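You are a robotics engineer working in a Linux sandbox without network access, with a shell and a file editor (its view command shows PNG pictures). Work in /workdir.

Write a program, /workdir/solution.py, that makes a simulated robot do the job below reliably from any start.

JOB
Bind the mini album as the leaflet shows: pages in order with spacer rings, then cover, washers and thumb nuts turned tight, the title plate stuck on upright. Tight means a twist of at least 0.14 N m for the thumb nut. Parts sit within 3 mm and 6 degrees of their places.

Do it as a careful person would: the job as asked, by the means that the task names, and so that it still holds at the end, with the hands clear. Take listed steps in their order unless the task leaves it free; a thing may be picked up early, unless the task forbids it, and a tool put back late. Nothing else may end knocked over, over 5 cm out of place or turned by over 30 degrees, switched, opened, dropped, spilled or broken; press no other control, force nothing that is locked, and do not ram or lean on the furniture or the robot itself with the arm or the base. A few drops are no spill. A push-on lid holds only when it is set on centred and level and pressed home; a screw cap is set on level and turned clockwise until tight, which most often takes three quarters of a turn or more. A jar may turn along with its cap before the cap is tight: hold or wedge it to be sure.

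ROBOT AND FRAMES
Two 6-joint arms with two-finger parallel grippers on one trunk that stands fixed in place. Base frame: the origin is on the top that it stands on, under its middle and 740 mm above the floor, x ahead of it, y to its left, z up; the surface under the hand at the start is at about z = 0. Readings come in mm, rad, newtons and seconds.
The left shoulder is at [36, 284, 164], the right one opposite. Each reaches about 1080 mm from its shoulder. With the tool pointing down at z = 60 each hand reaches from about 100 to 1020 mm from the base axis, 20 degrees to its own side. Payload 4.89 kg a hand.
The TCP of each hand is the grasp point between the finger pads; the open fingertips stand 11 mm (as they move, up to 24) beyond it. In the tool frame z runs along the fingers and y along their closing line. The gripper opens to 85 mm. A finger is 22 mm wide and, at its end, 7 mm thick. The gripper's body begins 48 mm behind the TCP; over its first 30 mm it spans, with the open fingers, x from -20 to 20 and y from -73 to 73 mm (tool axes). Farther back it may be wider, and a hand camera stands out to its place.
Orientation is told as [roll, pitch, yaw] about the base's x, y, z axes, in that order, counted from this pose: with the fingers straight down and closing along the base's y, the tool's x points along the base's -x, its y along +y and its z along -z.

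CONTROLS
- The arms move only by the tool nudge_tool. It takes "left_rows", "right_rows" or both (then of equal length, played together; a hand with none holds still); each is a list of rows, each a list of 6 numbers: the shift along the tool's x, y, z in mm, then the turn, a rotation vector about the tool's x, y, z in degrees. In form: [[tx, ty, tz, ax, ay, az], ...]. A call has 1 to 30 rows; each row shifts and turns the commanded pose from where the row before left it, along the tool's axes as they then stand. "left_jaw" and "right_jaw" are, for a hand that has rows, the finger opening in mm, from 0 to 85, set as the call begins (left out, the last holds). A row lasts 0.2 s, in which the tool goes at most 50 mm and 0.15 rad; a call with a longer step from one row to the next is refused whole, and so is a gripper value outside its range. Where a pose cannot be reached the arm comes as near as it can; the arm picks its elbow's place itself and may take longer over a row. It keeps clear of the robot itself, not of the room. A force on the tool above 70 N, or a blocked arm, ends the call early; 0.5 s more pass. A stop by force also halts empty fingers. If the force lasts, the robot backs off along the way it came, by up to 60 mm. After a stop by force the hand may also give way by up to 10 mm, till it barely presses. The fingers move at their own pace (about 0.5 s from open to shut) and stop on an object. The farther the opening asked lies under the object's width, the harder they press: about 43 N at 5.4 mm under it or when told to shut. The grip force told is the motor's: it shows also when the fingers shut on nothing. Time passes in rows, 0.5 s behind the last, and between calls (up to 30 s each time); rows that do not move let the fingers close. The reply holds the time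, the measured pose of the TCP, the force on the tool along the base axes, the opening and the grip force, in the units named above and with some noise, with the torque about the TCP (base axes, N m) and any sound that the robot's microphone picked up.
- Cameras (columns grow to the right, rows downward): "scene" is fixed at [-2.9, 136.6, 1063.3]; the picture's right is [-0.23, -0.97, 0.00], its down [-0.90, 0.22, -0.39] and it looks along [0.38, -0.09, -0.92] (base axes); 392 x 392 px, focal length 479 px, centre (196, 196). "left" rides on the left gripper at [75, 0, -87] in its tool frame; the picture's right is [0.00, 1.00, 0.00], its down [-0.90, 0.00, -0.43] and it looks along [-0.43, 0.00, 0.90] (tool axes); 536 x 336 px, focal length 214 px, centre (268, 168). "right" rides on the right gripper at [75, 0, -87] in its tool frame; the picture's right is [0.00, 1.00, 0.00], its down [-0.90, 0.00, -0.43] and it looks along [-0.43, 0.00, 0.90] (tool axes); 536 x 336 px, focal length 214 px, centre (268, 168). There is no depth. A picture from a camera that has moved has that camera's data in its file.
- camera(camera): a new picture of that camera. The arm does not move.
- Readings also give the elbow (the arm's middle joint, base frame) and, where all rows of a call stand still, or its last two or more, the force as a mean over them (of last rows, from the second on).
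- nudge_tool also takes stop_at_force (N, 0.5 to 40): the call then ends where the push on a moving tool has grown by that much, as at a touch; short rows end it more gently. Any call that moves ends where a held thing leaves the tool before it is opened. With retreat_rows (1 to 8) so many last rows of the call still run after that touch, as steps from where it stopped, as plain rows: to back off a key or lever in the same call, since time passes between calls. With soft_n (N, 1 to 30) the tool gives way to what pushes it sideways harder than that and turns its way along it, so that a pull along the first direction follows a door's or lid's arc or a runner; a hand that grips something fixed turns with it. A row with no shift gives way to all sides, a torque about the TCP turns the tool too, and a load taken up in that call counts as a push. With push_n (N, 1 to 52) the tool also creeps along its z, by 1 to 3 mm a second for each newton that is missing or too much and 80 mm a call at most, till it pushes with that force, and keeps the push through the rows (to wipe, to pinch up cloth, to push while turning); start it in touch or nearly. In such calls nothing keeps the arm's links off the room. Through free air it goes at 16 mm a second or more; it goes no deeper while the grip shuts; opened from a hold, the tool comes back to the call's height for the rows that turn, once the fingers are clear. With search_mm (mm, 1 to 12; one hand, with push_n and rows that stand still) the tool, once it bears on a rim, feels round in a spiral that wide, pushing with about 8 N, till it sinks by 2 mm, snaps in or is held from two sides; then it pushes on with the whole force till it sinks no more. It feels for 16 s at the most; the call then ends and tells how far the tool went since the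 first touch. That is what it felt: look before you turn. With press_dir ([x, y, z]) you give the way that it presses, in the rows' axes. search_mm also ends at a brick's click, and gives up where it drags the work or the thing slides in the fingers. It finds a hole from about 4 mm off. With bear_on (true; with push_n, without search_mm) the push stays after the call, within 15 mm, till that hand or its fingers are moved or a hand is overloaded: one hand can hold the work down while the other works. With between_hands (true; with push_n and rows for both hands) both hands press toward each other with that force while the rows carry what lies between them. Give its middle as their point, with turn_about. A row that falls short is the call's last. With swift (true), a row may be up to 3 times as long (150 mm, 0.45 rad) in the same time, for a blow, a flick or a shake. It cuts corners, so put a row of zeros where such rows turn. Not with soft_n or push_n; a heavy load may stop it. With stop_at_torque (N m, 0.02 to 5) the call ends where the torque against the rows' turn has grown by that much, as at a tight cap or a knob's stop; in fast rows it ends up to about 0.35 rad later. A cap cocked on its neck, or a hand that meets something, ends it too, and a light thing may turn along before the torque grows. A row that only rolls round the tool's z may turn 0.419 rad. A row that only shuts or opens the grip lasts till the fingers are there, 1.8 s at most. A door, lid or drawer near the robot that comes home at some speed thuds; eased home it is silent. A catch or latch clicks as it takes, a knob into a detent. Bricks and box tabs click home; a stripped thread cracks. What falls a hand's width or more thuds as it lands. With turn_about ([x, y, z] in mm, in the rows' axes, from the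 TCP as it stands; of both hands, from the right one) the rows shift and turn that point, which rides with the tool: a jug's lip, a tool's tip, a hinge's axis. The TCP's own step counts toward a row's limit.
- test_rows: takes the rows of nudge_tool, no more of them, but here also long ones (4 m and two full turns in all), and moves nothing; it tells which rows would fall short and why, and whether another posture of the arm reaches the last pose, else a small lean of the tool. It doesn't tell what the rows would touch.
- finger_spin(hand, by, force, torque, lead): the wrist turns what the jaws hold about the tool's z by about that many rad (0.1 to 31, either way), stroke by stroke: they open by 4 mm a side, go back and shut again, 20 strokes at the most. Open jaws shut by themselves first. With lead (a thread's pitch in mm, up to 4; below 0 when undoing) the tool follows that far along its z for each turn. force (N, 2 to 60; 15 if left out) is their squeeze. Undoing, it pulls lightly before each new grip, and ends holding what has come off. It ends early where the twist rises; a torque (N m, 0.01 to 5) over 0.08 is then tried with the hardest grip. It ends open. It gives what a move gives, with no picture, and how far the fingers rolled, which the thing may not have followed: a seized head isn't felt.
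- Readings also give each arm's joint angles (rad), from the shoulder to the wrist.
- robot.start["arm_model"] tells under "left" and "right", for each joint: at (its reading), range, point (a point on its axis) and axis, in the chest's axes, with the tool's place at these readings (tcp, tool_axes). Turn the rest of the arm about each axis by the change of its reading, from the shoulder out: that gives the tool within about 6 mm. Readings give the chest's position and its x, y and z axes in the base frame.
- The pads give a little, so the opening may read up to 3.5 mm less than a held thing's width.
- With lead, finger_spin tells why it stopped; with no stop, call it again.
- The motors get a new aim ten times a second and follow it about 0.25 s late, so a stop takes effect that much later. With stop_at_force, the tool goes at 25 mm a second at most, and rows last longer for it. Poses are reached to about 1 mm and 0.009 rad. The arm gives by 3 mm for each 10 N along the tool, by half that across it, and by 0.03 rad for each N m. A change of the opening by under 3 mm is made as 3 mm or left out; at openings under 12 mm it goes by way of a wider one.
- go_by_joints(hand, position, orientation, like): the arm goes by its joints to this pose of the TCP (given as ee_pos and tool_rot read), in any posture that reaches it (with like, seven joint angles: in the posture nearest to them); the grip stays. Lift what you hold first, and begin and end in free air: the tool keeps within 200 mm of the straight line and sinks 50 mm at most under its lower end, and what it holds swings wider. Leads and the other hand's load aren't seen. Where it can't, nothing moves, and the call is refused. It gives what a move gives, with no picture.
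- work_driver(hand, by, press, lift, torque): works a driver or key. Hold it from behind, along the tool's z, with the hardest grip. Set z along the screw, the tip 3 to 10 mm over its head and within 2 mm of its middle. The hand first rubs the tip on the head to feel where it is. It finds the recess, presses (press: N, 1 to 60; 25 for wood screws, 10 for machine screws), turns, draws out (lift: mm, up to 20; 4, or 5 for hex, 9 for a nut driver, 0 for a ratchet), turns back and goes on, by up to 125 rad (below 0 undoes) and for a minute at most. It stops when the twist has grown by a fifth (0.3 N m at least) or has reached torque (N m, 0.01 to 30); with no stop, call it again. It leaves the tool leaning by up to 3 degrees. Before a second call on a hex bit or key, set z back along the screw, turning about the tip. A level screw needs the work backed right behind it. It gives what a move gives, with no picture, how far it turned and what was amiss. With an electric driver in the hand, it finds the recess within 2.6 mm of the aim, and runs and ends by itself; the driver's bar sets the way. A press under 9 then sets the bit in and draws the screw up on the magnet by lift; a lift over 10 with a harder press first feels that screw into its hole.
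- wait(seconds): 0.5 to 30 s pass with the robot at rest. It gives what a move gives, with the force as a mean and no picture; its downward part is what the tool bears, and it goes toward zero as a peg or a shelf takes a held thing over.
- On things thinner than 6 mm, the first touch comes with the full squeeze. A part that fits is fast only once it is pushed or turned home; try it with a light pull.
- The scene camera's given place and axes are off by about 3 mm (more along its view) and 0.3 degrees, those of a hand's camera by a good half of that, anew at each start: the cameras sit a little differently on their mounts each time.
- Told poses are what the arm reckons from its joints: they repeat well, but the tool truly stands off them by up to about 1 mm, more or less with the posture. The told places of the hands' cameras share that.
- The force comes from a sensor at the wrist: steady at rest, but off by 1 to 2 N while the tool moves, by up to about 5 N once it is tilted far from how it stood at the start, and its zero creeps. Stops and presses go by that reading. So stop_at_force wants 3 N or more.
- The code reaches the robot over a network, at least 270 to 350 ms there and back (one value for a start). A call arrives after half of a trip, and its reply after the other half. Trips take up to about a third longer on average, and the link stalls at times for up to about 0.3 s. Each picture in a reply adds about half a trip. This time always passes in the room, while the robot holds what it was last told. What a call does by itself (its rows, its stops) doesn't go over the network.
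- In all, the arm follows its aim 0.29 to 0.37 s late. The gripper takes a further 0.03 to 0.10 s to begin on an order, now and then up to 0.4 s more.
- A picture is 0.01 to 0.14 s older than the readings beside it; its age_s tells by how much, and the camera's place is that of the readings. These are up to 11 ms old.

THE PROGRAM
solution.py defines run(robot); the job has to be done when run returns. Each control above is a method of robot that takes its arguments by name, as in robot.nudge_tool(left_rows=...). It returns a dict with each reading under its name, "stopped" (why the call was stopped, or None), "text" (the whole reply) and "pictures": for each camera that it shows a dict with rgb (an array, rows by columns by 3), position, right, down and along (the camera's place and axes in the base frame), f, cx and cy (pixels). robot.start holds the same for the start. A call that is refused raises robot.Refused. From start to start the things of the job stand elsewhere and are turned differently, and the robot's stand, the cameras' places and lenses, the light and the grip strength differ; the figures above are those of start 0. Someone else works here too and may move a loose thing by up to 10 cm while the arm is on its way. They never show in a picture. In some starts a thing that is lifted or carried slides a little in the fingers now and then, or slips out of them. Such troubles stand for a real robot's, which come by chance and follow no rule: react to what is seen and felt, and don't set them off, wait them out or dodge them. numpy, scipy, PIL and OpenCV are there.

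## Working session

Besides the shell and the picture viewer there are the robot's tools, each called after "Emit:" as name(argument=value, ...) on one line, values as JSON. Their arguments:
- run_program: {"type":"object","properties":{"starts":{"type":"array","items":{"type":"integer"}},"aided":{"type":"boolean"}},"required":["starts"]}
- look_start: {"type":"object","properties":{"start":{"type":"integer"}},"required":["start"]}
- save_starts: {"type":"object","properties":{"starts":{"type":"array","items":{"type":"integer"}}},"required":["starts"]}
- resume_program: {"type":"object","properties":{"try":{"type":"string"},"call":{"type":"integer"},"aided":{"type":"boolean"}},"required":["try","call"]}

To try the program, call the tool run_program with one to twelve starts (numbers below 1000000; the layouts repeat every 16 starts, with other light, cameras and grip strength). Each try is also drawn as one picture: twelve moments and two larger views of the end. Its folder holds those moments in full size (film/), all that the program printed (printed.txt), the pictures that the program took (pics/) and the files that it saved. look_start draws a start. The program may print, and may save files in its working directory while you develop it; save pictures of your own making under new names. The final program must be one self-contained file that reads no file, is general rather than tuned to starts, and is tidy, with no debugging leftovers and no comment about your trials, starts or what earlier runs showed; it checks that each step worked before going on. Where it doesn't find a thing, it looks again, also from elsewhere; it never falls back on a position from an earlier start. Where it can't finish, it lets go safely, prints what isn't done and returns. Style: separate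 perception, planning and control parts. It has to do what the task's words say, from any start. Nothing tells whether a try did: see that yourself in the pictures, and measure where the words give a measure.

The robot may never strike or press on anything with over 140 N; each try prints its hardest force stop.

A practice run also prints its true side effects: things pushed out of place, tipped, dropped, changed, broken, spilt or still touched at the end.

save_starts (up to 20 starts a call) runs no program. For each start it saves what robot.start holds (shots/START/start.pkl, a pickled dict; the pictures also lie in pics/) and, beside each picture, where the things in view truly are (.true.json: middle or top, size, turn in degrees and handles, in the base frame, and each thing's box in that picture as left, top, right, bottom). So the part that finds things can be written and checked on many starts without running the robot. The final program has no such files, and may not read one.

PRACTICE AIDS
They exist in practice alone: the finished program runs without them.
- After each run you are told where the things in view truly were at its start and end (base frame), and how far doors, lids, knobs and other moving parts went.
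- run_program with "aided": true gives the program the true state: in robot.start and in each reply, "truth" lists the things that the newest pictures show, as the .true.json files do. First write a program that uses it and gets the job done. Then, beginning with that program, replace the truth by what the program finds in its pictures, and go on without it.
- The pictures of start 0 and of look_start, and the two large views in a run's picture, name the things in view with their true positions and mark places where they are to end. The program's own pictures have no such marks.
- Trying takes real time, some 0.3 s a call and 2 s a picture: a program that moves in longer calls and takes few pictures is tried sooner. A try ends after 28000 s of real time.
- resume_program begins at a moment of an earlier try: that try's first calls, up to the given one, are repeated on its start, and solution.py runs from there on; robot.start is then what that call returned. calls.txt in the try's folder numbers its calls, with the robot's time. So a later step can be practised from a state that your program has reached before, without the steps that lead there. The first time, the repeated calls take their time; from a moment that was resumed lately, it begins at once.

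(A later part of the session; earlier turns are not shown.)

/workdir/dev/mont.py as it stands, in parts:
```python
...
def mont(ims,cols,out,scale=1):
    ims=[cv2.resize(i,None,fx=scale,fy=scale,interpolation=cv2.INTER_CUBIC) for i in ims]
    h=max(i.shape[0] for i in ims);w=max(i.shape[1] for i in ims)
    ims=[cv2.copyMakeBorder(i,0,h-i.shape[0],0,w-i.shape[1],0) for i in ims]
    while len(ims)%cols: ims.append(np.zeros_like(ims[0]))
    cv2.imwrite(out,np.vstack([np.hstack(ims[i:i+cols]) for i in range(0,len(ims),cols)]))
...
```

View /workdir/view/a.png

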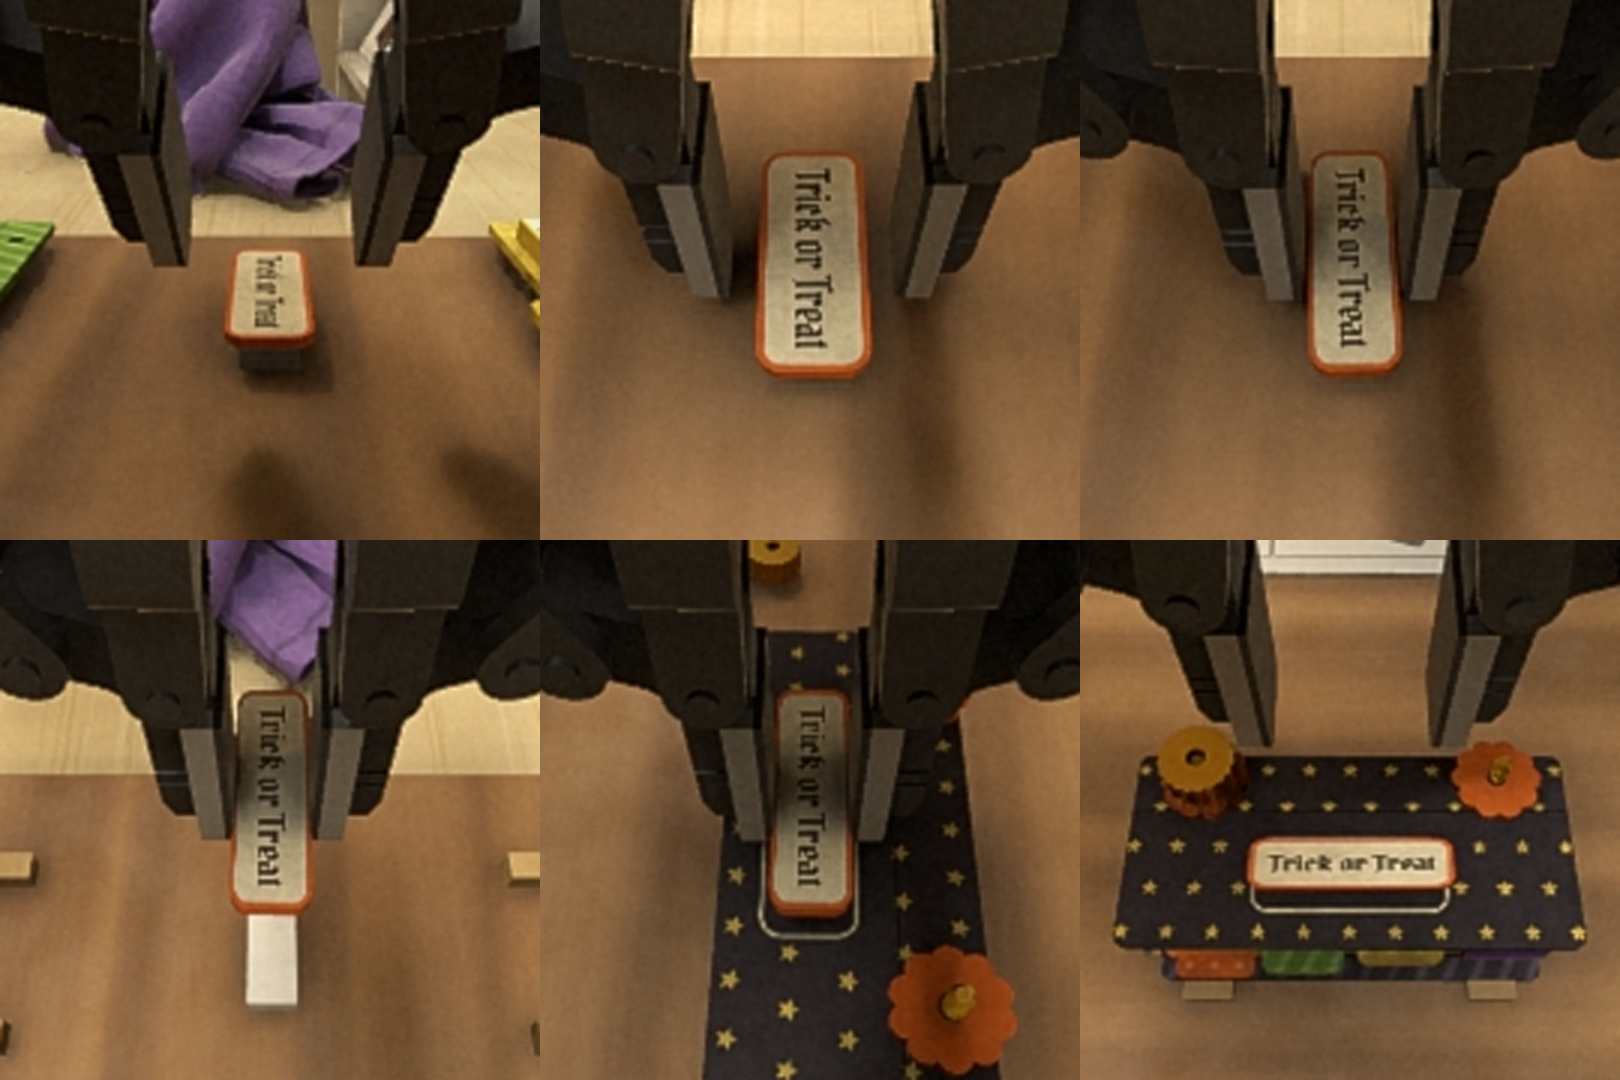

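View /workdir/view/b.png

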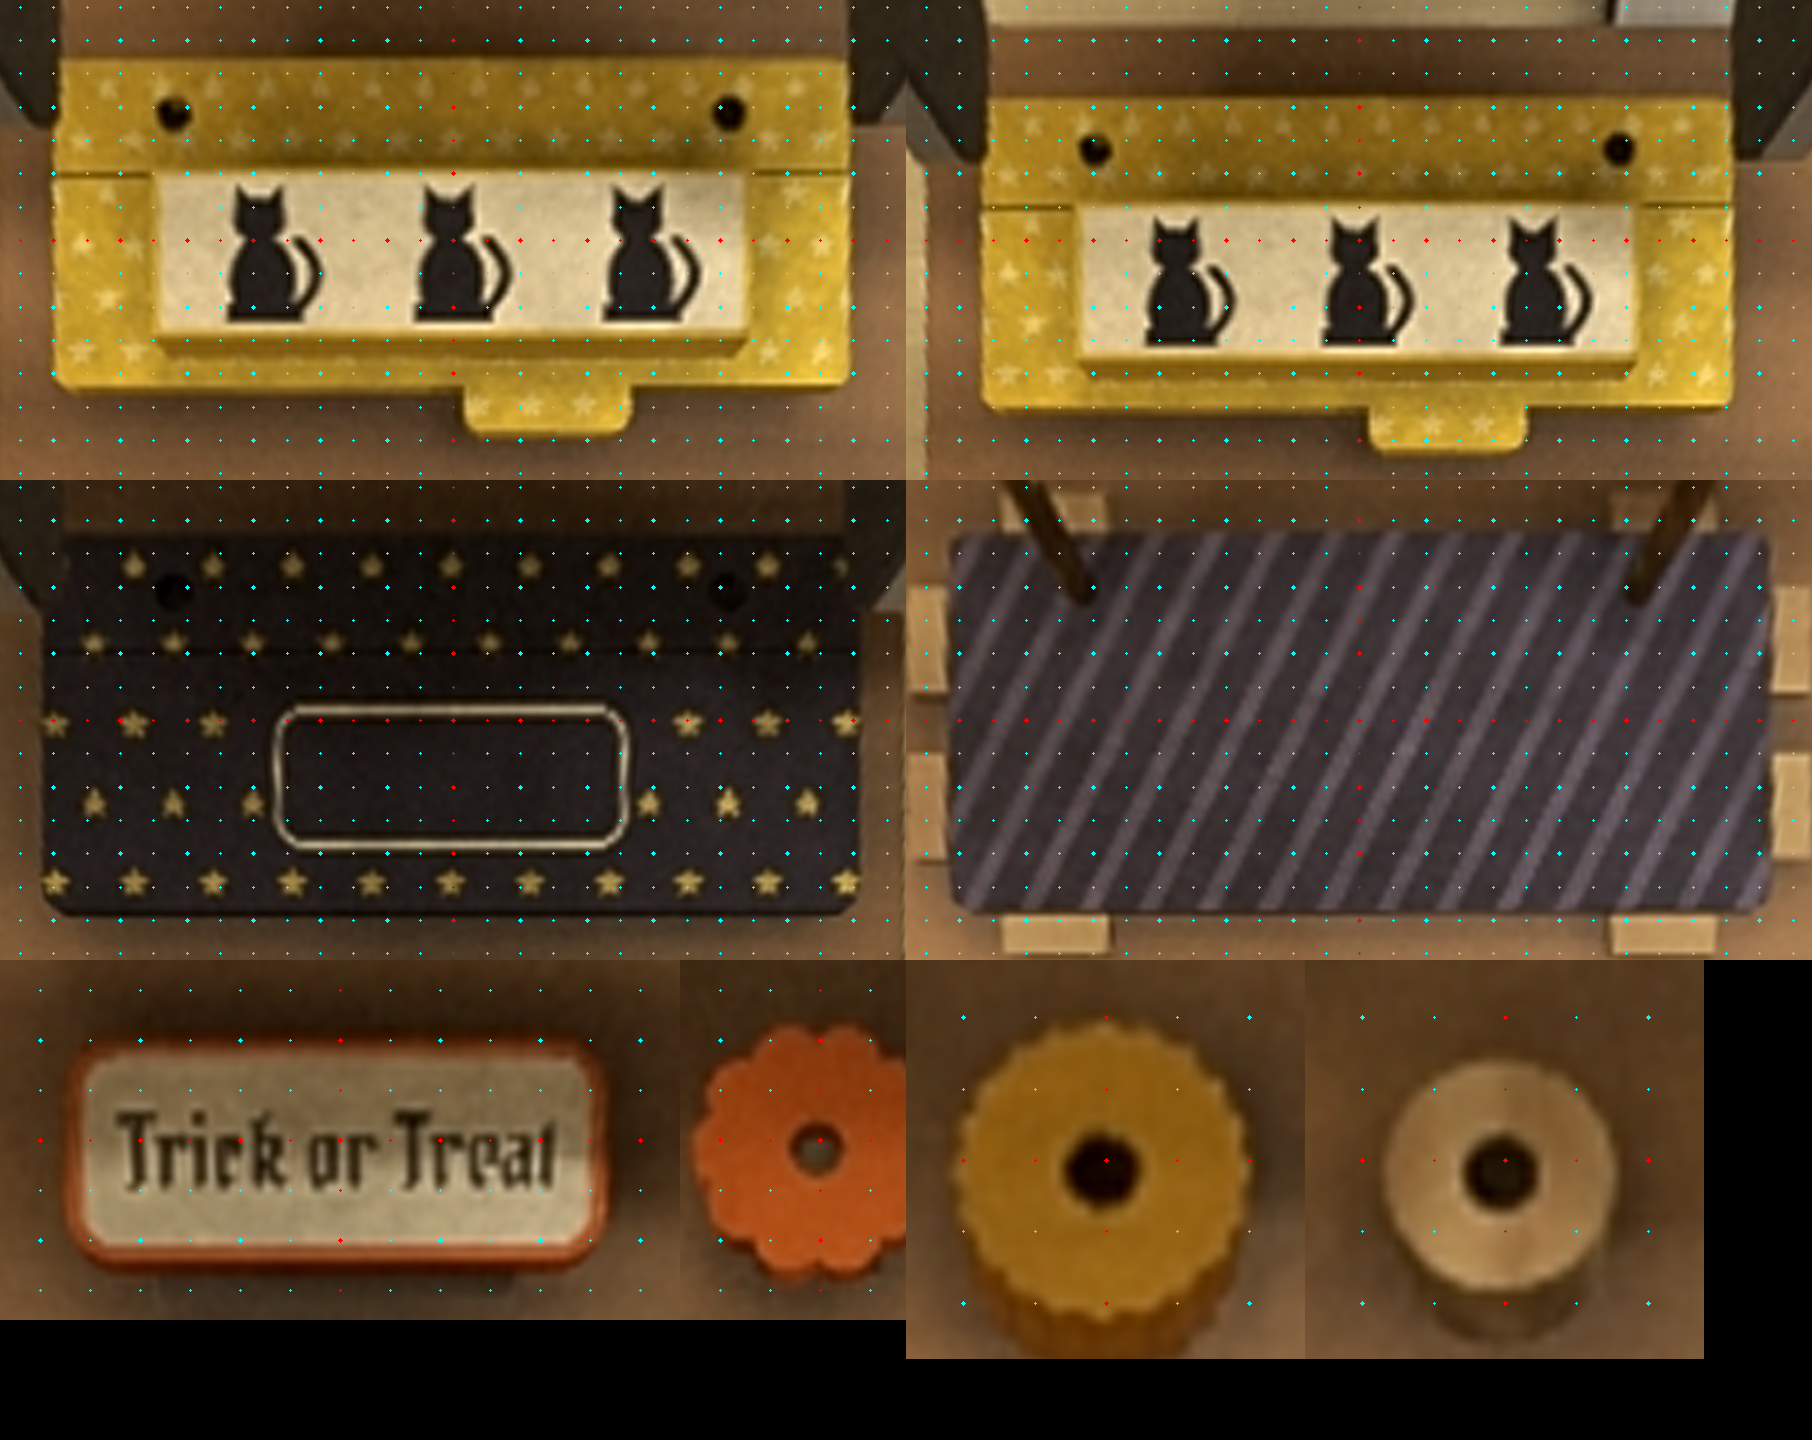

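```bash
cd /workdir; cat > /tmp/v.py <<'E'
import sys;sys.path.insert(0,'dev')
from mont import *
ims=[]
for i in range(13):
    o=pickle.load(open(f'runs/003_start0/leftcal{i}.pkl','rb'));p=o['pictures']['left'];ims.append(p['rgb'][...,::-1].copy())
    print(i,np.round(p['position']),np.round(p['along'],2))
print(o.keys(),p.keys())
mont(ims[:12],3,'view/a.png')
ims=[cv2.imread(f'shots/{s}/pics/000_scene.png') for s in range(16)]
mont(ims,4,'view/b.png')
E
python3 /tmp/v.py
```

```text
0 [304.  86. 206.] [ 0.43 -0.   -0.9 ]
1 [341.  20. 206.] [ 0.22  0.37 -0.9 ]
2 [416.  20. 206.] [-0.21  0.37 -0.9 ]
3 [416.  20. 286.] [-0.21  0.37 -0.9 ]
4 [303.  85. 286.] [ 0.43  0.   -0.9 ]
5 [342. 150. 206.] [ 0.22 -0.37 -0.9 ]
6 [417. 150. 206.] [-0.21 -0.37 -0.9 ]
7 [348.  85. 230.] [ 0.01  0.   -1.  ]
8 [304.  56. 202.] [ 0.43  0.31 -0.85]
9 [285. 115. 179.] [ 0.63 -0.31 -0.71]
10 [363.  86. 206.] [ 0.43  0.   -0.9 ]
11 [364. 165. 206.] [ 0.43  0.   -0.9 ]
12 [364.   6. 206.] [ 0.43  0.   -0.9 ]
dict_keys(['stopped', 'text', 'taken', 'pictures']) dict_keys(['position', 'right', 'down', 'along', 'f', 'cx', 'cy', 'age_s', 'rgb'])
```

View /workdir/view/a.png

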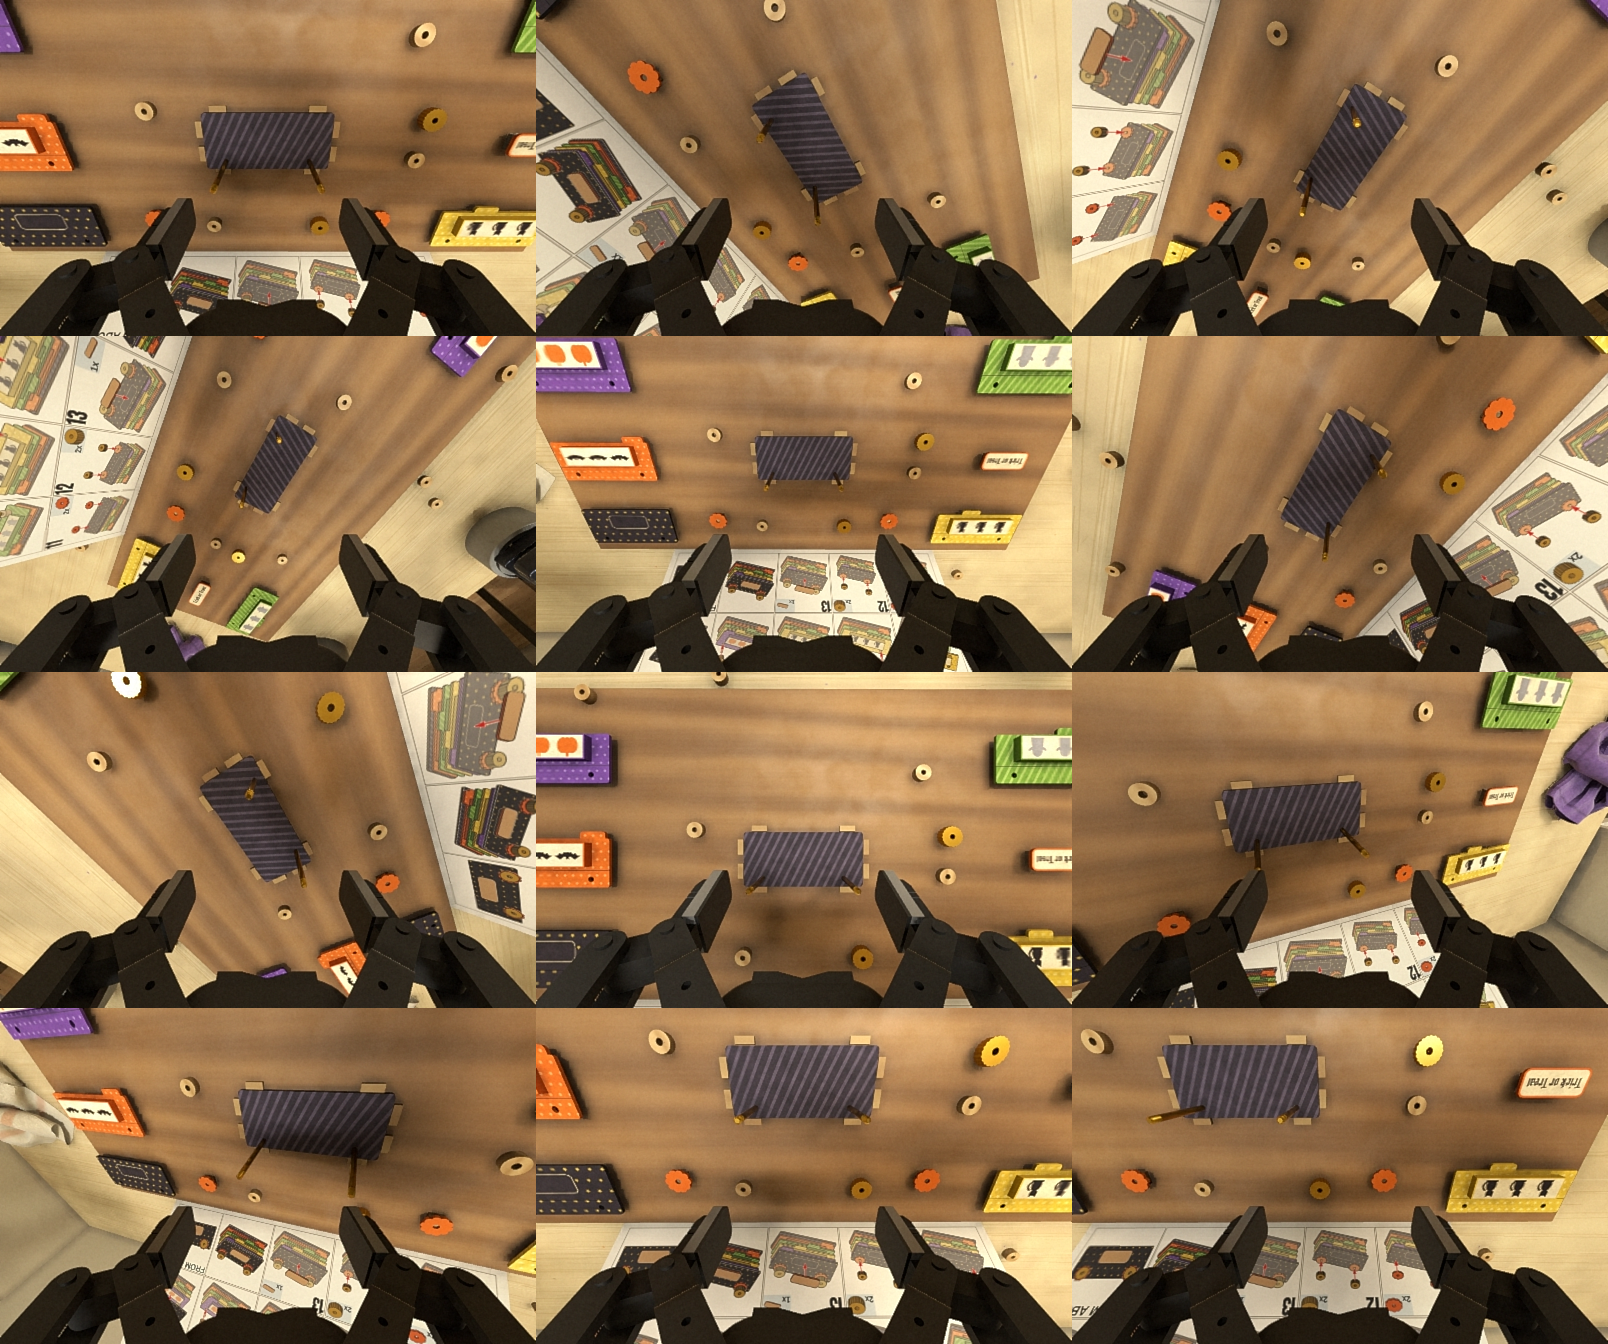

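View /workdir/view/b.png

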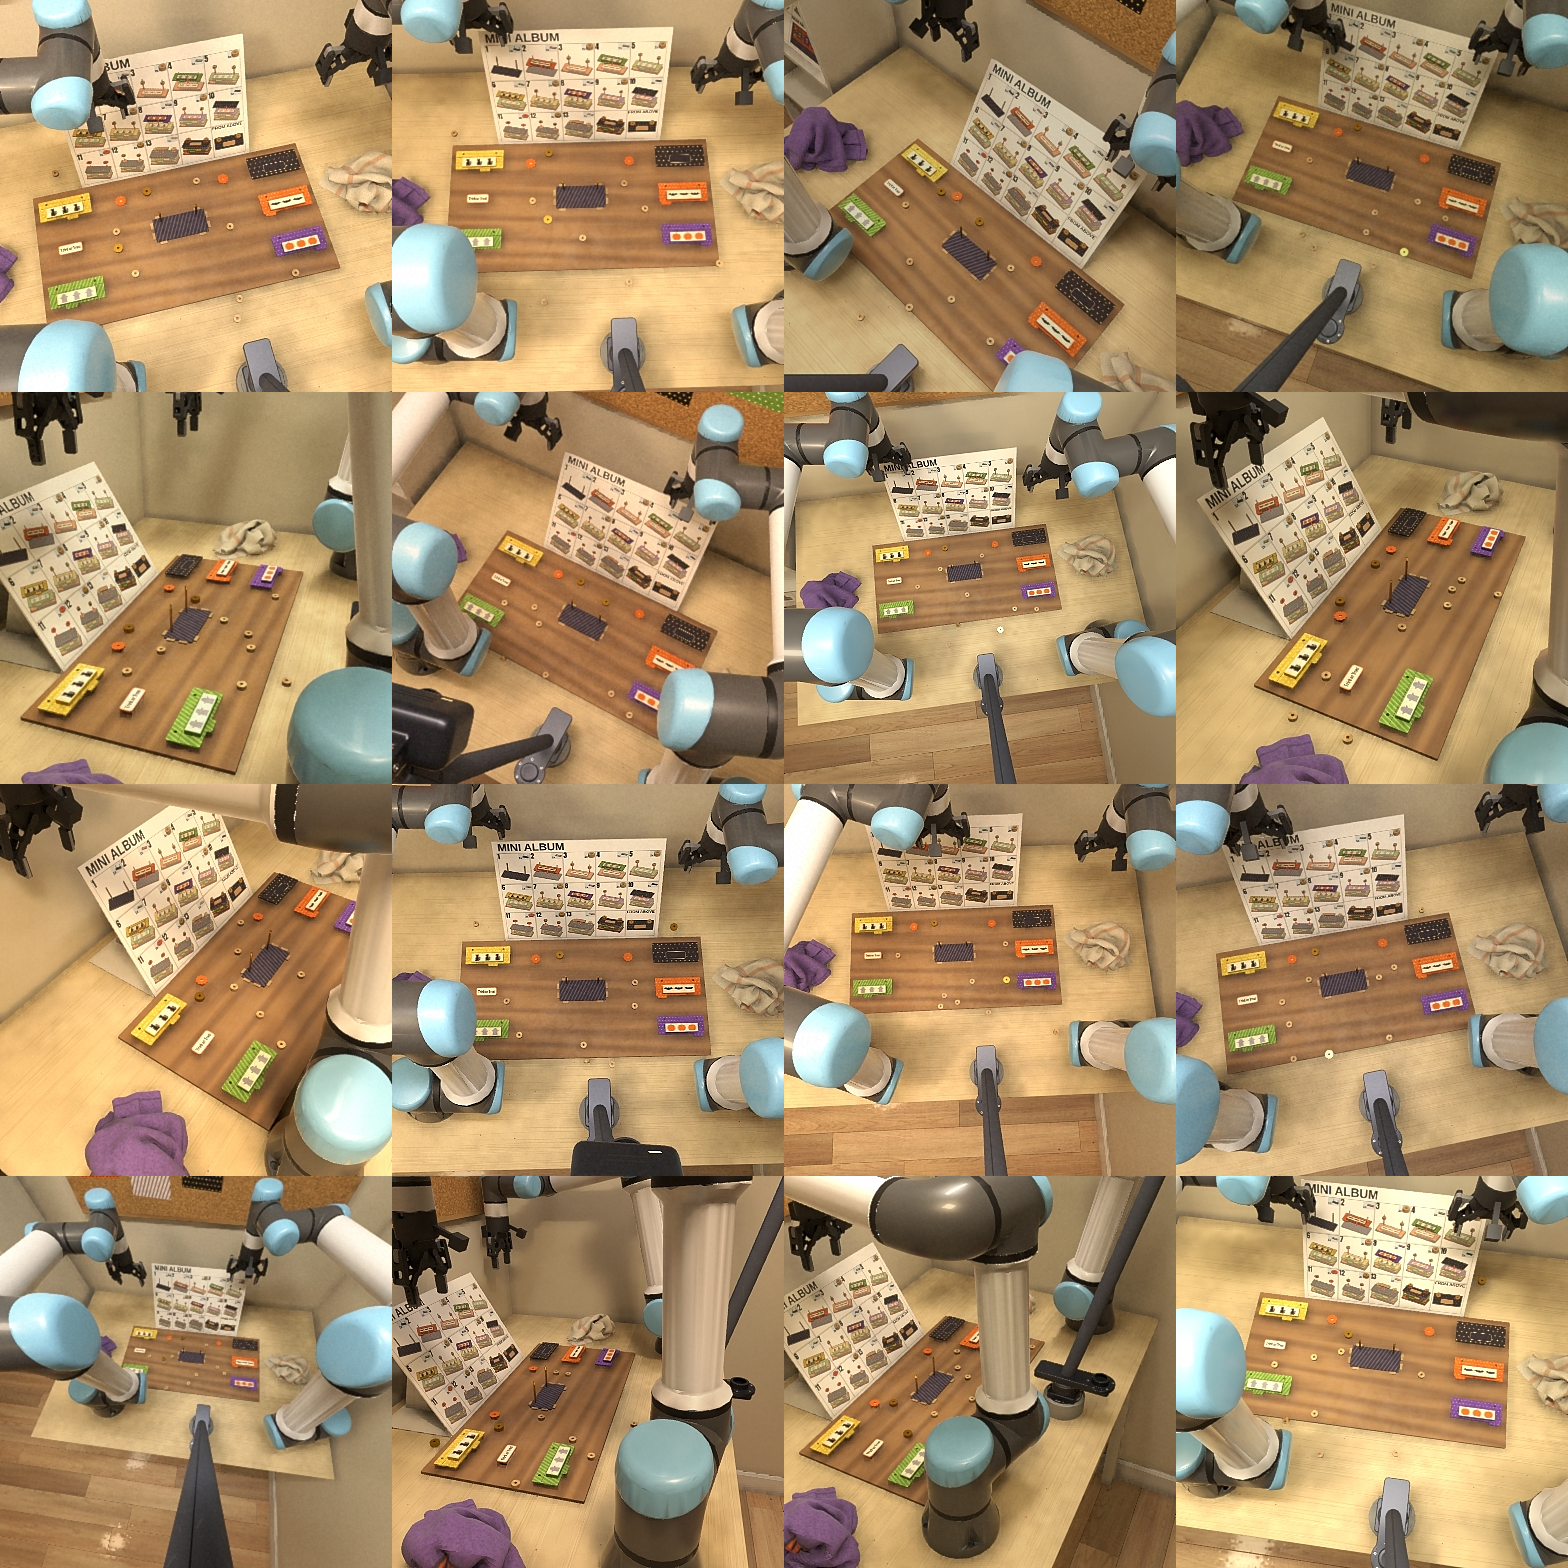

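```bash
cd /workdir; cat > /tmp/v.py <<'E'
import pickle,json,glob,numpy as np
for s in range(16):
    o=pickle.load(open(f'shots/{s}/start.pkl','rb'))
    T={}
    for f in glob.glob(f'shots/{s}/pics/*.true.json'):
        for t in json.load(open(f))['things']: T[(t['name'],tuple(t['centre']))]=t
    pl=[t for t in T.values() if 'title' in t['name']]
    w=[t for t in T.values() if 'washer' in t['name']]
    B=np.mean([t['centre'][:2] for t in w],0)-[105,0]
    print(s,'B',B,'L',np.round(o['left_ee_pos']).astype(int),np.degrees(o['left_tool_rot']).round(0),'R',np.round(o['right_ee_pos']).astype(int),np.degrees(o['right_tool_rot']).round(0),o['left_gripper_width'],[round(o['pictures'][c]['f']) for c in ('left','right')])
    print('    ',' '.join(('N' if 'nut' in t['name'] else 'r')+'(%d,%d%s)'%(t['centre'][0],t['centre'][1],',t%d'%t['tilt'] if t['tilt'] else '') for t in sorted(T.values(),key=lambda t:t['centre'][0]) if 'ring' in t['name'] or 'nut' in t['name']))
print(o['arm_model'])
print(sorted(set(k[0] for k in T)))
E
python3 /tmp/v.py
```

```text
0 B [355.  85.] L [524 202 284] [0. 0. 0.] R [ 486 -280  313] [0. 0. 0.] 85.0 [214, 214]
     r(135,12) r(175,-5) r(200,-140) r(281,208) r(340,-26) r(388,233) r(471,23) r(575,354)
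1 B [355.  85.] L [607 275 323] [0. 0. 0.] R [ 519 -212  274] [0. 0. 0.] 85.1 [214, 214]
     r(116,177) r(158,-25) r(194,-242) r(265,83) r(334,-73) r(362,205) r(401,-25) r(555,414)
2 B [305.  85.] L [562 362 297] [-0.  0.  0.] R [ 549 -114  319] [0. 0. 0.] 85.2 [214, 214]
     r(56,158) r(142,93) r(208,-84) r(215,170) r(217,39) r(309,286) r(360,-8) N(393,248)
3 B [305.  35.] L [510 234 244] [0. 0. 0.] R [ 533 -176  319] [0. 0. 0.] 85.2 [214, 214]
     r(88,112) r(93,-49) r(112,153) r(167,-4) r(224,-9) r(267,-189) r(288,-107) r(308,206)
4 B [355. -15.] L [553  91 351] [0. 0. 0.] R [ 516 -433  313] [0. 0. 0.] 85.2 [214, 214]
     r(158,101) r(224,144) r(229,-180) r(234,34) r(249,-11) r(307,-47) r(385,91) r(414,169)
5 B [305.  85.] L [582 356 320] [0. 0. 0.] R [557 -70 344] [0. 0. 0.] 85.3 [214, 214]
     r(132,219,t34) r(147,98) r(157,-136) r(183,-72) r(259,184) r(267,297) r(295,219) N(420,145)
6 B [355.  35.] L [623 207 298] [0. 0. 0.] R [ 512 -231  306] [ 0.  0. -0.] 85.0 [214, 214]
     r(393,121) r(424,-37) N(470,95)
7 B [355. -15.] L [594 167 322] [0. 0. 0.] R [ 498 -258  250] [-0. -0.  0.] 85.3 [214, 214]
     r(198,-89) r(280,-105) r(282,-13) r(289,-66) r(327,339) r(341,84) r(414,250) r(426,340)
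8 B [305.  85.] L [618 349 318] [-0.  0.  0.] R [ 533 -175  269] [0. 0. 0.] 85.3 [214, 214]
     r(197,258) r(242,73) r(264,218) r(344,185) N(389,249) r(392,88) r(436,-1)
9 B [305.  35.] L [605 260 322] [0. 0. 0.] R [ 502 -251  336] [0. 0. 0.] 85.3 [214, 214]
     r(121,-37) r(202,202) r(273,-102) r(294,237) r(338,-106) N(420,95) N(500,-223) r(523,329)
10 B [355.  85.] L [555  90 330] [-0. -0.  0.] R [ 522 -305  293] [0. 0. 0.] 85.0 [214, 214]
     N(273,-76) r(390,-80) N(470,145)
11 B [305.  35.] L [542 145 347] [0. 0. 0.] R [ 514 -366  328] [-0.  0.  0.] 85.1 [214, 214]
     r(153,-57) r(236,192) r(298,202) r(317,-62) r(337,-108) r(346,124) N(420,95) r(492,-221)
12 B [305.  85.] L [512 360 253] [0. 0. 0.] R [552 -99 280] [0. 0. 0.] 85.3 [214, 214]
     r(395,20) N(420,145)
13 B [355. -15.] L [536 164 318] [-0. -0. -0.] R [ 674 -440  249] [ 0. -0.  0.] 85.0 [214, 214]
     r(139,52) r(205,198) r(257,153) r(322,308) r(352,88) r(390,-140) N(429,153) N(544,228)
14 B [305.  85.] L [538 160 351] [0. 0. 0.] R [ 473 -301  280] [0. 0. 0.] 85.2 [214, 214]
     r(207,86) r(258,11) r(262,176) N(280,264) r(301,-13) r(339,-80) N(371,187) r(526,-171)
15 B [355.  85.] L [580 317 249] [0. 0. 0.] R [ 551 -102  306] [ 0. -0.  0.] 85.3 [214, 214]
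     r(117,181) r(144,7) r(185,276,t47) r(209,210) r(319,331) r(342,-32) r(352,238) r(376,173)
{'left': {'at': [-0.06039, 0.07959, 0.0, 1.74009, 1.81985, 1.57045, -0.06021], 'range': [[-2.96706, 2.96706], [-1.65806, 1.95477], [0.0, 0.0], [0.03491, 2.86234], [-1.15192, 4.76475], [-2.96706, 2.96706], [-3.05433, 3.05433]], 'point': [[60.0, 420.0, 0.0], [68.3, 282.3, 0.0], [68.3, 282.3, 0.0], [94.1, 415.1, 423.7], [473.4, 438.0, 327.1], [481.0, 311.2, 327.1], [580.9, 317.3, 227.2]], 'axis': [[0.0, 0.0, -1.0], [-0.0604, 0.9982, 0.0], [0.0, 0.0, 0.0], [-0.0604, 0.9982, 0.0], [0.0604, -0.9982, 0.0], [0.9982, 0.0604, 0.0002], [-0.0002, 0.0003, 1.0]], 'slides': [False, False, False, False, False, False, False], 'tcp': [580.9, 317.2, 85.1], 'tool_axes': [[-1.0, -0.0003, -0.0002], [-0.0003, 1.0, -0.0003], [0.0002, -0.0003, -1.0]]}, 'right': {'at': [0.34174, 0.18466, 0.0, 1.47236, 1.65911, 1.56923, 0.34016], 'range': [[-2.96706, 2.96706], [-1.65806, 1.95477], [0.0, 0.0], [0.03491, 2.86234], [-1.15192, 4.76475], [-2.96706, 2.96706], [-3.05433, 3.05433]], 'point': [[60.0, -420.0, 0.0], [13.7, -290.0, 0.0], [13.7, -290.0, 0.0], [131.2, -387.2, 417.8], [499.2, -256.4, 384.0], [456.6, -136.7, 384.0], [550.9, -103.0, 284.2]], 'axis': [[0.0, 0.0, 1.0], [-0.3352, 0.9422, 0.0], [0.0, 0.0, 0.0], [-0.3352, 0.9422, 0.0], [0.3352, -0.9422, 0.0], [-0.9422, -0.3351, -0.0019], [0.0013, 0.0021, -1.0]], 'slides': [False, False, False, False, False, False, False], 'tcp': [551.1, -102.7, 142.1], 'tool_axes': [[-1.0, -0.0016, -0.0013], [-0.0016, 1.0, 0.0021], [0.0013, 0.0021, -1.0]]}}
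['album front cover', 'album page', 'flower washer', 'spacer ring', 'title plate']
```

```bash
cd /workdir; ls runs/009_start0/pics | head -8; cat runs/009_start0/pics/005*.json | head -c 900; echo; head -5 runs/009_start0/calls.txt; du -sh runs; df -h . | tail -1; cat > /tmp/v.py <<'E'
import sys;sys.path.insert(0,'dev')
from mont import *
ims=[]
for n in ['grip0','hover1','after1','pre1','grip1','hover2','after2','grip6','hover7','hover9','after9','grip12','hover13','after13','grip13','hover14','after14','grip15','hover16','after12']:
    o=pickle.load(open(f'runs/009_start0/{n}.pkl','rb'));p=list(o['pictures'].values())[0];im=p['rgb'][90:310,158:378,::-1].copy();cv2.putText(im,n,(2,12),0,0.4,(255,255,255));ims.append(im)
mont(ims,5,'view/a.png',1.6)
E
python3 /tmp/v.py
```

```text
000_left.json
000_left.png
000_right.json
000_right.png
000_scene.json
000_scene.png
006_left.json
006_left.png

1 1.2 s nudge_tool
2 2.9 s nudge_tool
3 6.5 s nudge_tool
4 8.0 s nudge_tool
5 8.4 s camera
269M	runs
/dev/vda        252G  1.7G   80G   3% /cat: 'runs/009_start0/pics/005*.json': No such file or directory
```

View /workdir/view/a.png

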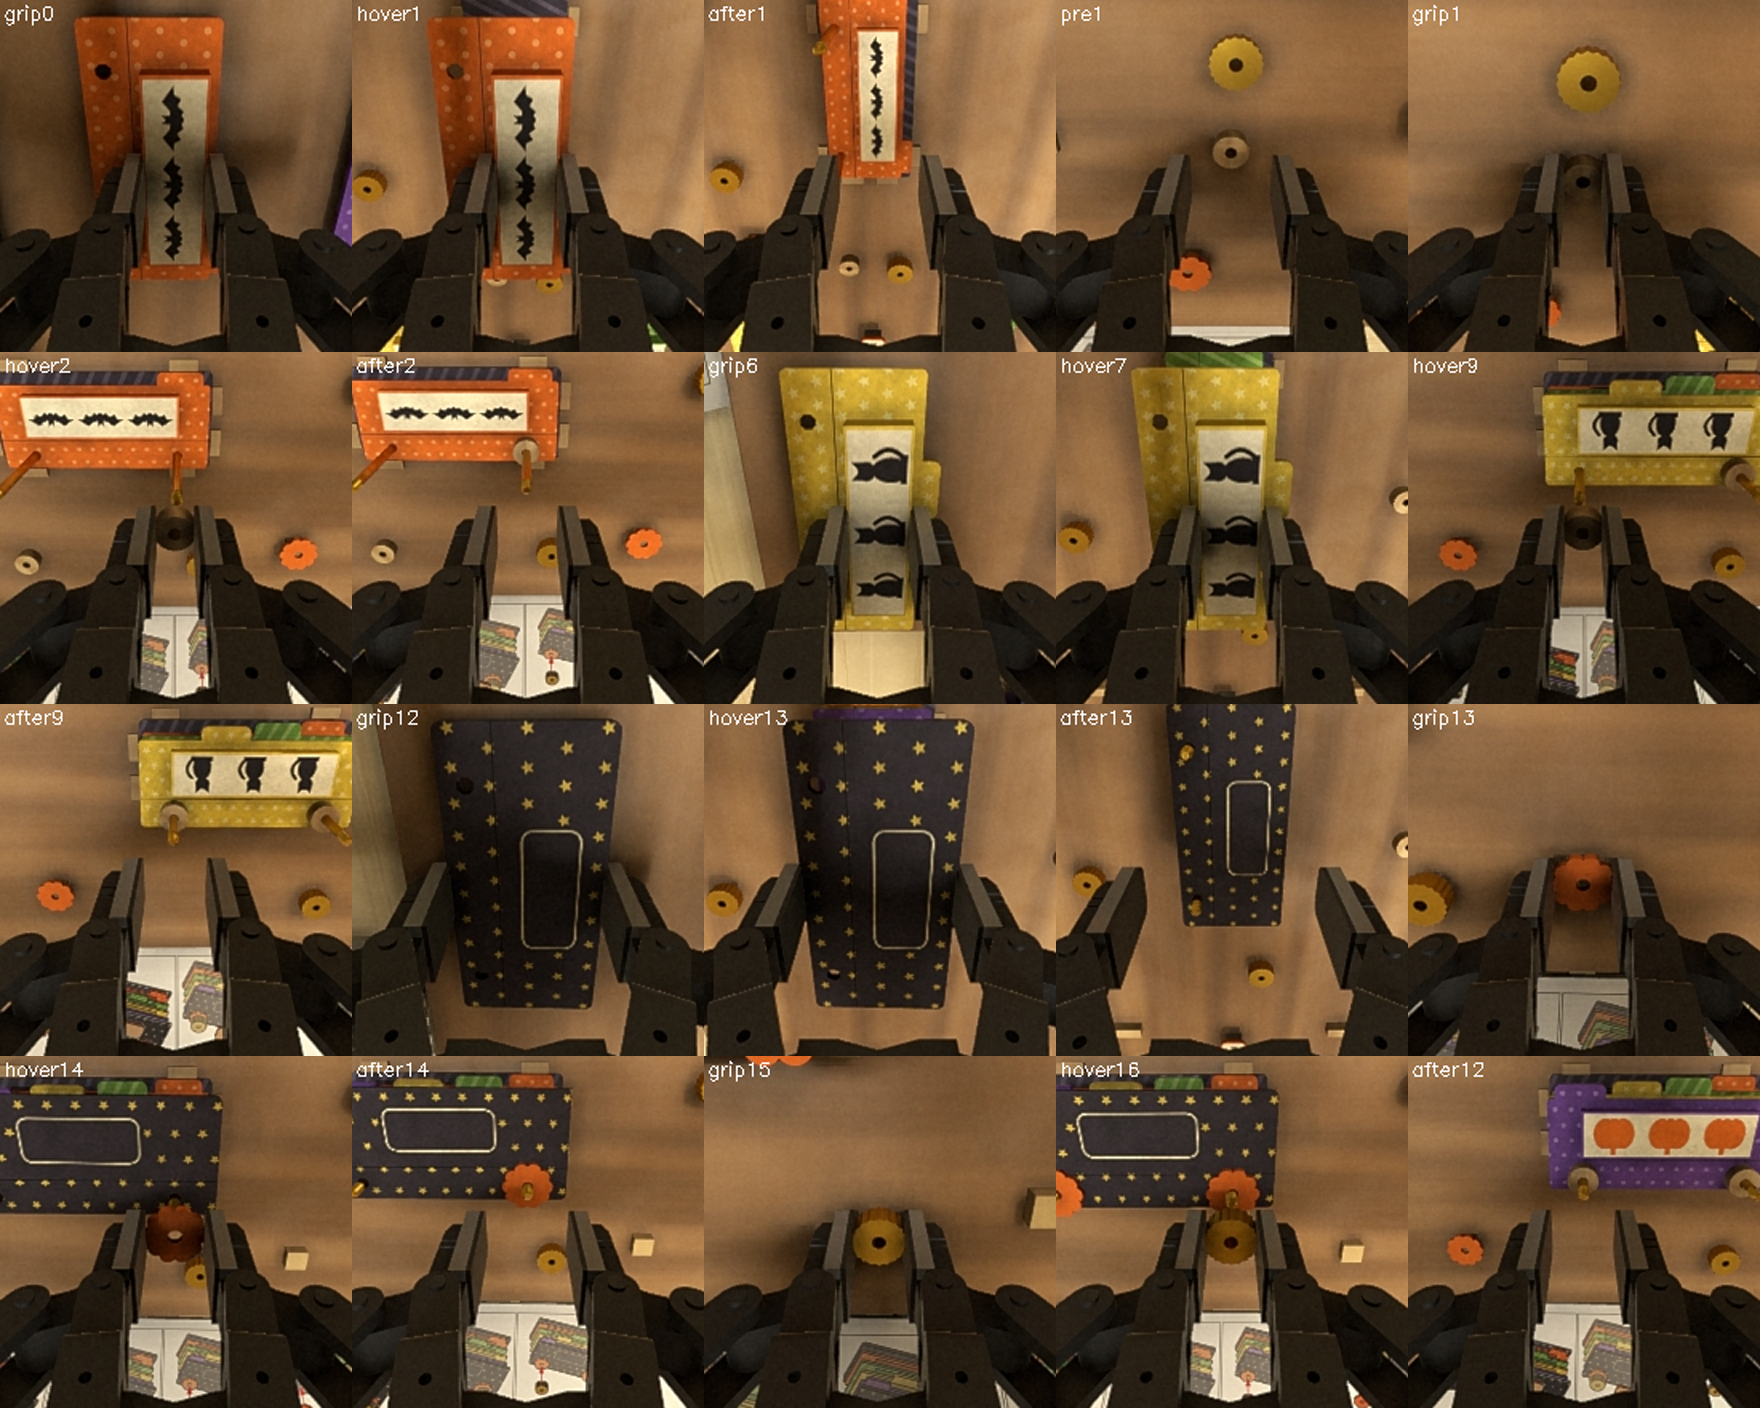

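```bash
mkdir -p /workdir/src; cd /workdir; cat > dev/collect.py <<'E'
import numpy as np, pickle, math
from scipy.spatial.transform import Rotation
_f=open('log.txt','w')
def LOG(*a): print(*a,file=_f,flush=True)
class Pose:
    def __init__(self, p=(0,0,0), R=None):
        self.p=np.array(p,float); self.R=np.eye(3) if R is None else R
    def __matmul__(s,o): return Pose(s.p+s.R@o.p,s.R@o.R)
    def inv(s): return Pose(-s.R.T@s.p,s.R.T)
    def at(s,p): return Pose(p,s.R)
    def __add__(s,d): return Pose(s.p+d,s.R)
def rot(ax,deg): return Rotation.from_euler(ax,deg,degrees=True).as_matrix()
DOWN=np.diag([-1.,1,-1])
def tool(p,yaw=0,lean=0,roll=0): return Pose(p,rot('z',yaw)@rot('y',-lean)@rot('x',roll)@DOWN)
CAM=np.array([75.,0,-87]); GAZE=np.array([-0.14,0,0.99])
def look_pose(target,dist,yaw,lean=0,roll=0):
    R=tool((0,0,0),yaw,lean,roll).R
    return Pose(np.array(target,float)-R@(CAM+dist*GAZE),R)
def rows_between(a,b,step=45,turn=0.13):
    rv=Rotation.from_matrix(a.R.T@b.R).as_rotvec();d=b.p-a.p
    n=int(max(1,np.ceil(np.linalg.norm(d)/step),np.ceil(np.linalg.norm(rv)/turn)))
    return [[*map(float,(a.R@Rotation.from_rotvec(rv*i/n).as_matrix()).T@d/n),*map(float,np.degrees(rv/n))] for i in range(n)]
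def yaw_of(P): return math.degrees(math.atan2(-P.R[0,1],P.R[1,1]))
def via(a,b):
    ya,yb=yaw_of(a),yaw_of(b)
    if abs(ya-yb)<150: return [b]
    return [tool((a.p+b.p)/2,(ya+yb)/2),b]
class Arm:
    def __init__(s,robot,side):
        s.r=robot;s.side=side;s.last=robot.start;s.aim=s.pose
    @property
    def pose(s): return Pose(s.last[s.side+'_ee_pos'],Rotation.from_euler('xyz',s.last[s.side+'_tool_rot']).as_matrix()@DOWN)
    def rows(s,path,**k):
        rows=[];a=s.aim
        for g in path:
            for b in via(a,g): rows+=rows_between(a,b,**k);a=b
        return rows
    def test(s,*path):
        return s.r.test_rows(**{s.side+'_rows':s.rows(path,step=400,turn=1.5)})['text']
    def ok(s,*path): return 'every row is in reach' in s.test(*path)
    def go(s,*path,jaw=None,still=1):
        rows=s.rows(path)+[[0]*6]*still
        for i in range(0,len(rows),30):
            a={s.side+'_rows':rows[i:i+30]}
            if jaw is not None:a[s.side+'_jaw']=jaw
            s.last=o=s.r.nudge_tool(**a)
            if o['stopped']: break
        s.aim=path[-1];m=s.pose;e=m.p-s.aim.p;er=Rotation.from_matrix(m.R@s.aim.R.T).as_rotvec()
        if o['stopped'] or np.abs(e).max()>1.8 or np.abs(er).max()>0.012:
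            LOG('RESYNC',s.side,s.aim.p.round(),e.round(1),er.round(3),[l for l in o['text'].split('\n') if not l.startswith(('time_s','left','right','chest'))]);s.aim=m
        else: s.aim=Pose(s.aim.p+0.2*e,Rotation.from_rotvec(0.2*er).as_matrix()@s.aim.R)
T={};D=[]
def shot(a,tag):
    o=a.r.camera(camera=a.side);p=o['pictures'][a.side]
    D.append(dict(tag=tag,side=a.side,pic=p,truth=o['truth'],jaw=a.last[a.side+'_gripper_width'],tool=(a.pose.p,a.pose.R),t=a.last['time_s']))
    for t in o['truth']: T[(t['name'],tuple(t['centre']))]=t
def run(robot):
    L=Arm(robot,'left');R=Arm(robot,'right')
    up=lambda a,z: a.aim.at([*a.aim.p[:2],max(z,a.aim.p[2])])
    R.go(up(R,400),tool((520,-287,560)))
    L.go(up(L,320),look_pose((410,40,0),430,0,-25));shot(L,'over')
    B=np.mean([t['centre'][:2] for t in T.values() if 'washer' in t['name']] or [[435,40]],0)-[105,0]
    if sum('washer' in t['name'] for t in T.values())!=2:
        for t in robot.start['truth']: T[(t['name'],tuple(t['centre']))]=t
        B=np.mean([t['centre'][:2] for t in T.values() if 'washer' in t['name']],0)-[105,0]
    B=np.array([*B,8]);LOG('B',B)
    CAL=[(0,0,300,0,0,0),(-170,0,300,0,-25,0),(-170,-170,300,-20,-25,0),(-20,-250,310,-90,15,0),(150,-260,320,-60,15,0),(10,0,200,-60,0,0),(10,0,200,-120,0,0),
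         (10,0,210,0,-25,0),(10,0,200,0,0,20),(10,0,200,0,15,-20),(10,0,200,60,0,0),(10,0,200,120,0,0),(-150,200,320,120,15,0),(-20,250,310,90,15,0),(150,260,320,60,15,0)]
    for i,(x,y,d,yaw,lean,roll) in enumerate(CAL):
        P=look_pose(B+[x,y,0],d,yaw,lean,roll)
        if L.ok(P): L.go(P);shot(L,f'cal{i}')
        else: LOG('cal',i,P.p.round(),L.test(P)[:200])
    things=[t for t in T.values() if any(k in t['name'] for k in ('ring','nut','washer','page','front','title'))]
    LOG([(t['name'][-4:],*map(int,t['centre'][:2]),t['tilt']) for t in things if 'ring' in t['name'] or 'nut' in t['name']])
    home=tool((B[0],B[1],170));L.go(home)
    def reach(A,t):
        c=np.array(t['centre']);z=t['foot_top_z'][0]+26
        return [y for y in (-150,-120,-90,-60,-30,0,30,60,90,120,150) if A.ok(tool((*c[:2],170),y),tool((*c[:2],z),y))]
    rest=[]
    for t in things:
        t['yaws']=reach(L,t)
        if len(t['yaws'])<11: LOG('left',t['name'],t['centre'],t['yaws']);rest.append(t)
    def close(A,t,n):
        c=np.array(t['centre']);small=t['size'][0]<30
        pref=0 if small else 90
        if c[0]-B[0]>150: pref=90*np.sign(B[1]-c[1])
        if not t['yaws']: return
        y=min(t['yaws'],key=lambda y:abs(y-pref) if small else abs(abs(y)-90)-y*1e-3)
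        G=tool((*c[:2],t['foot_top_z'][0]+27),y);P1=G@Pose((-45 if c[0]-B[0]<150 else 0,0,-95));P2=G@Pose((0,0,-35))
        hi=lambda P:P.at([*P.p[:2],170])
        if not A.ok(hi(P1),P1,P2): LOG('no look',t['name'],c,y);return
        A.go(hi(A.aim),hi(P1),P1,jaw=min(85,t['size'][1]+14 if not 'page' in t['name'] else 38));shot(A,('c1',t));A.go(P2);shot(A,('c2',t));A.go(hi(P2),hi(P2).at([(P2.p[0]+B[0])/2,(P2.p[1]+B[1])/2,170]),still=0)
    for n,t in enumerate(things): close(L,t,n)
    L.go(home,tool((520,287,560)))
    R.go(tool((B[0]+40,B[1]-100,250)))
    for i in (0,5,6,7,8,9,10,11,13):
        x,y,d,yaw,lean,roll=CAL[i];P=look_pose(B+[x,y,0],d,yaw,lean,roll)
        if R.ok(P): R.go(P);shot(R,f'cal{i}')
        else: LOG('Rcal',i,P.p.round(),R.test(P)[:200])
    R.go(home)
    for t in rest:
        ly=t['yaws'];t['yaws']=reach(R,t);LOG('right',t['name'],t['centre'],t['yaws'])
        if t['centre'][1]>60 and len(ly)<6: close(R,t,0)
    pickle.dump(dict(B=B,D=D),open('data.pkl','wb'));LOG('t',R.last['time_s'])
E
cp dev/collect.py solution.py
```

```text
(no output)
```

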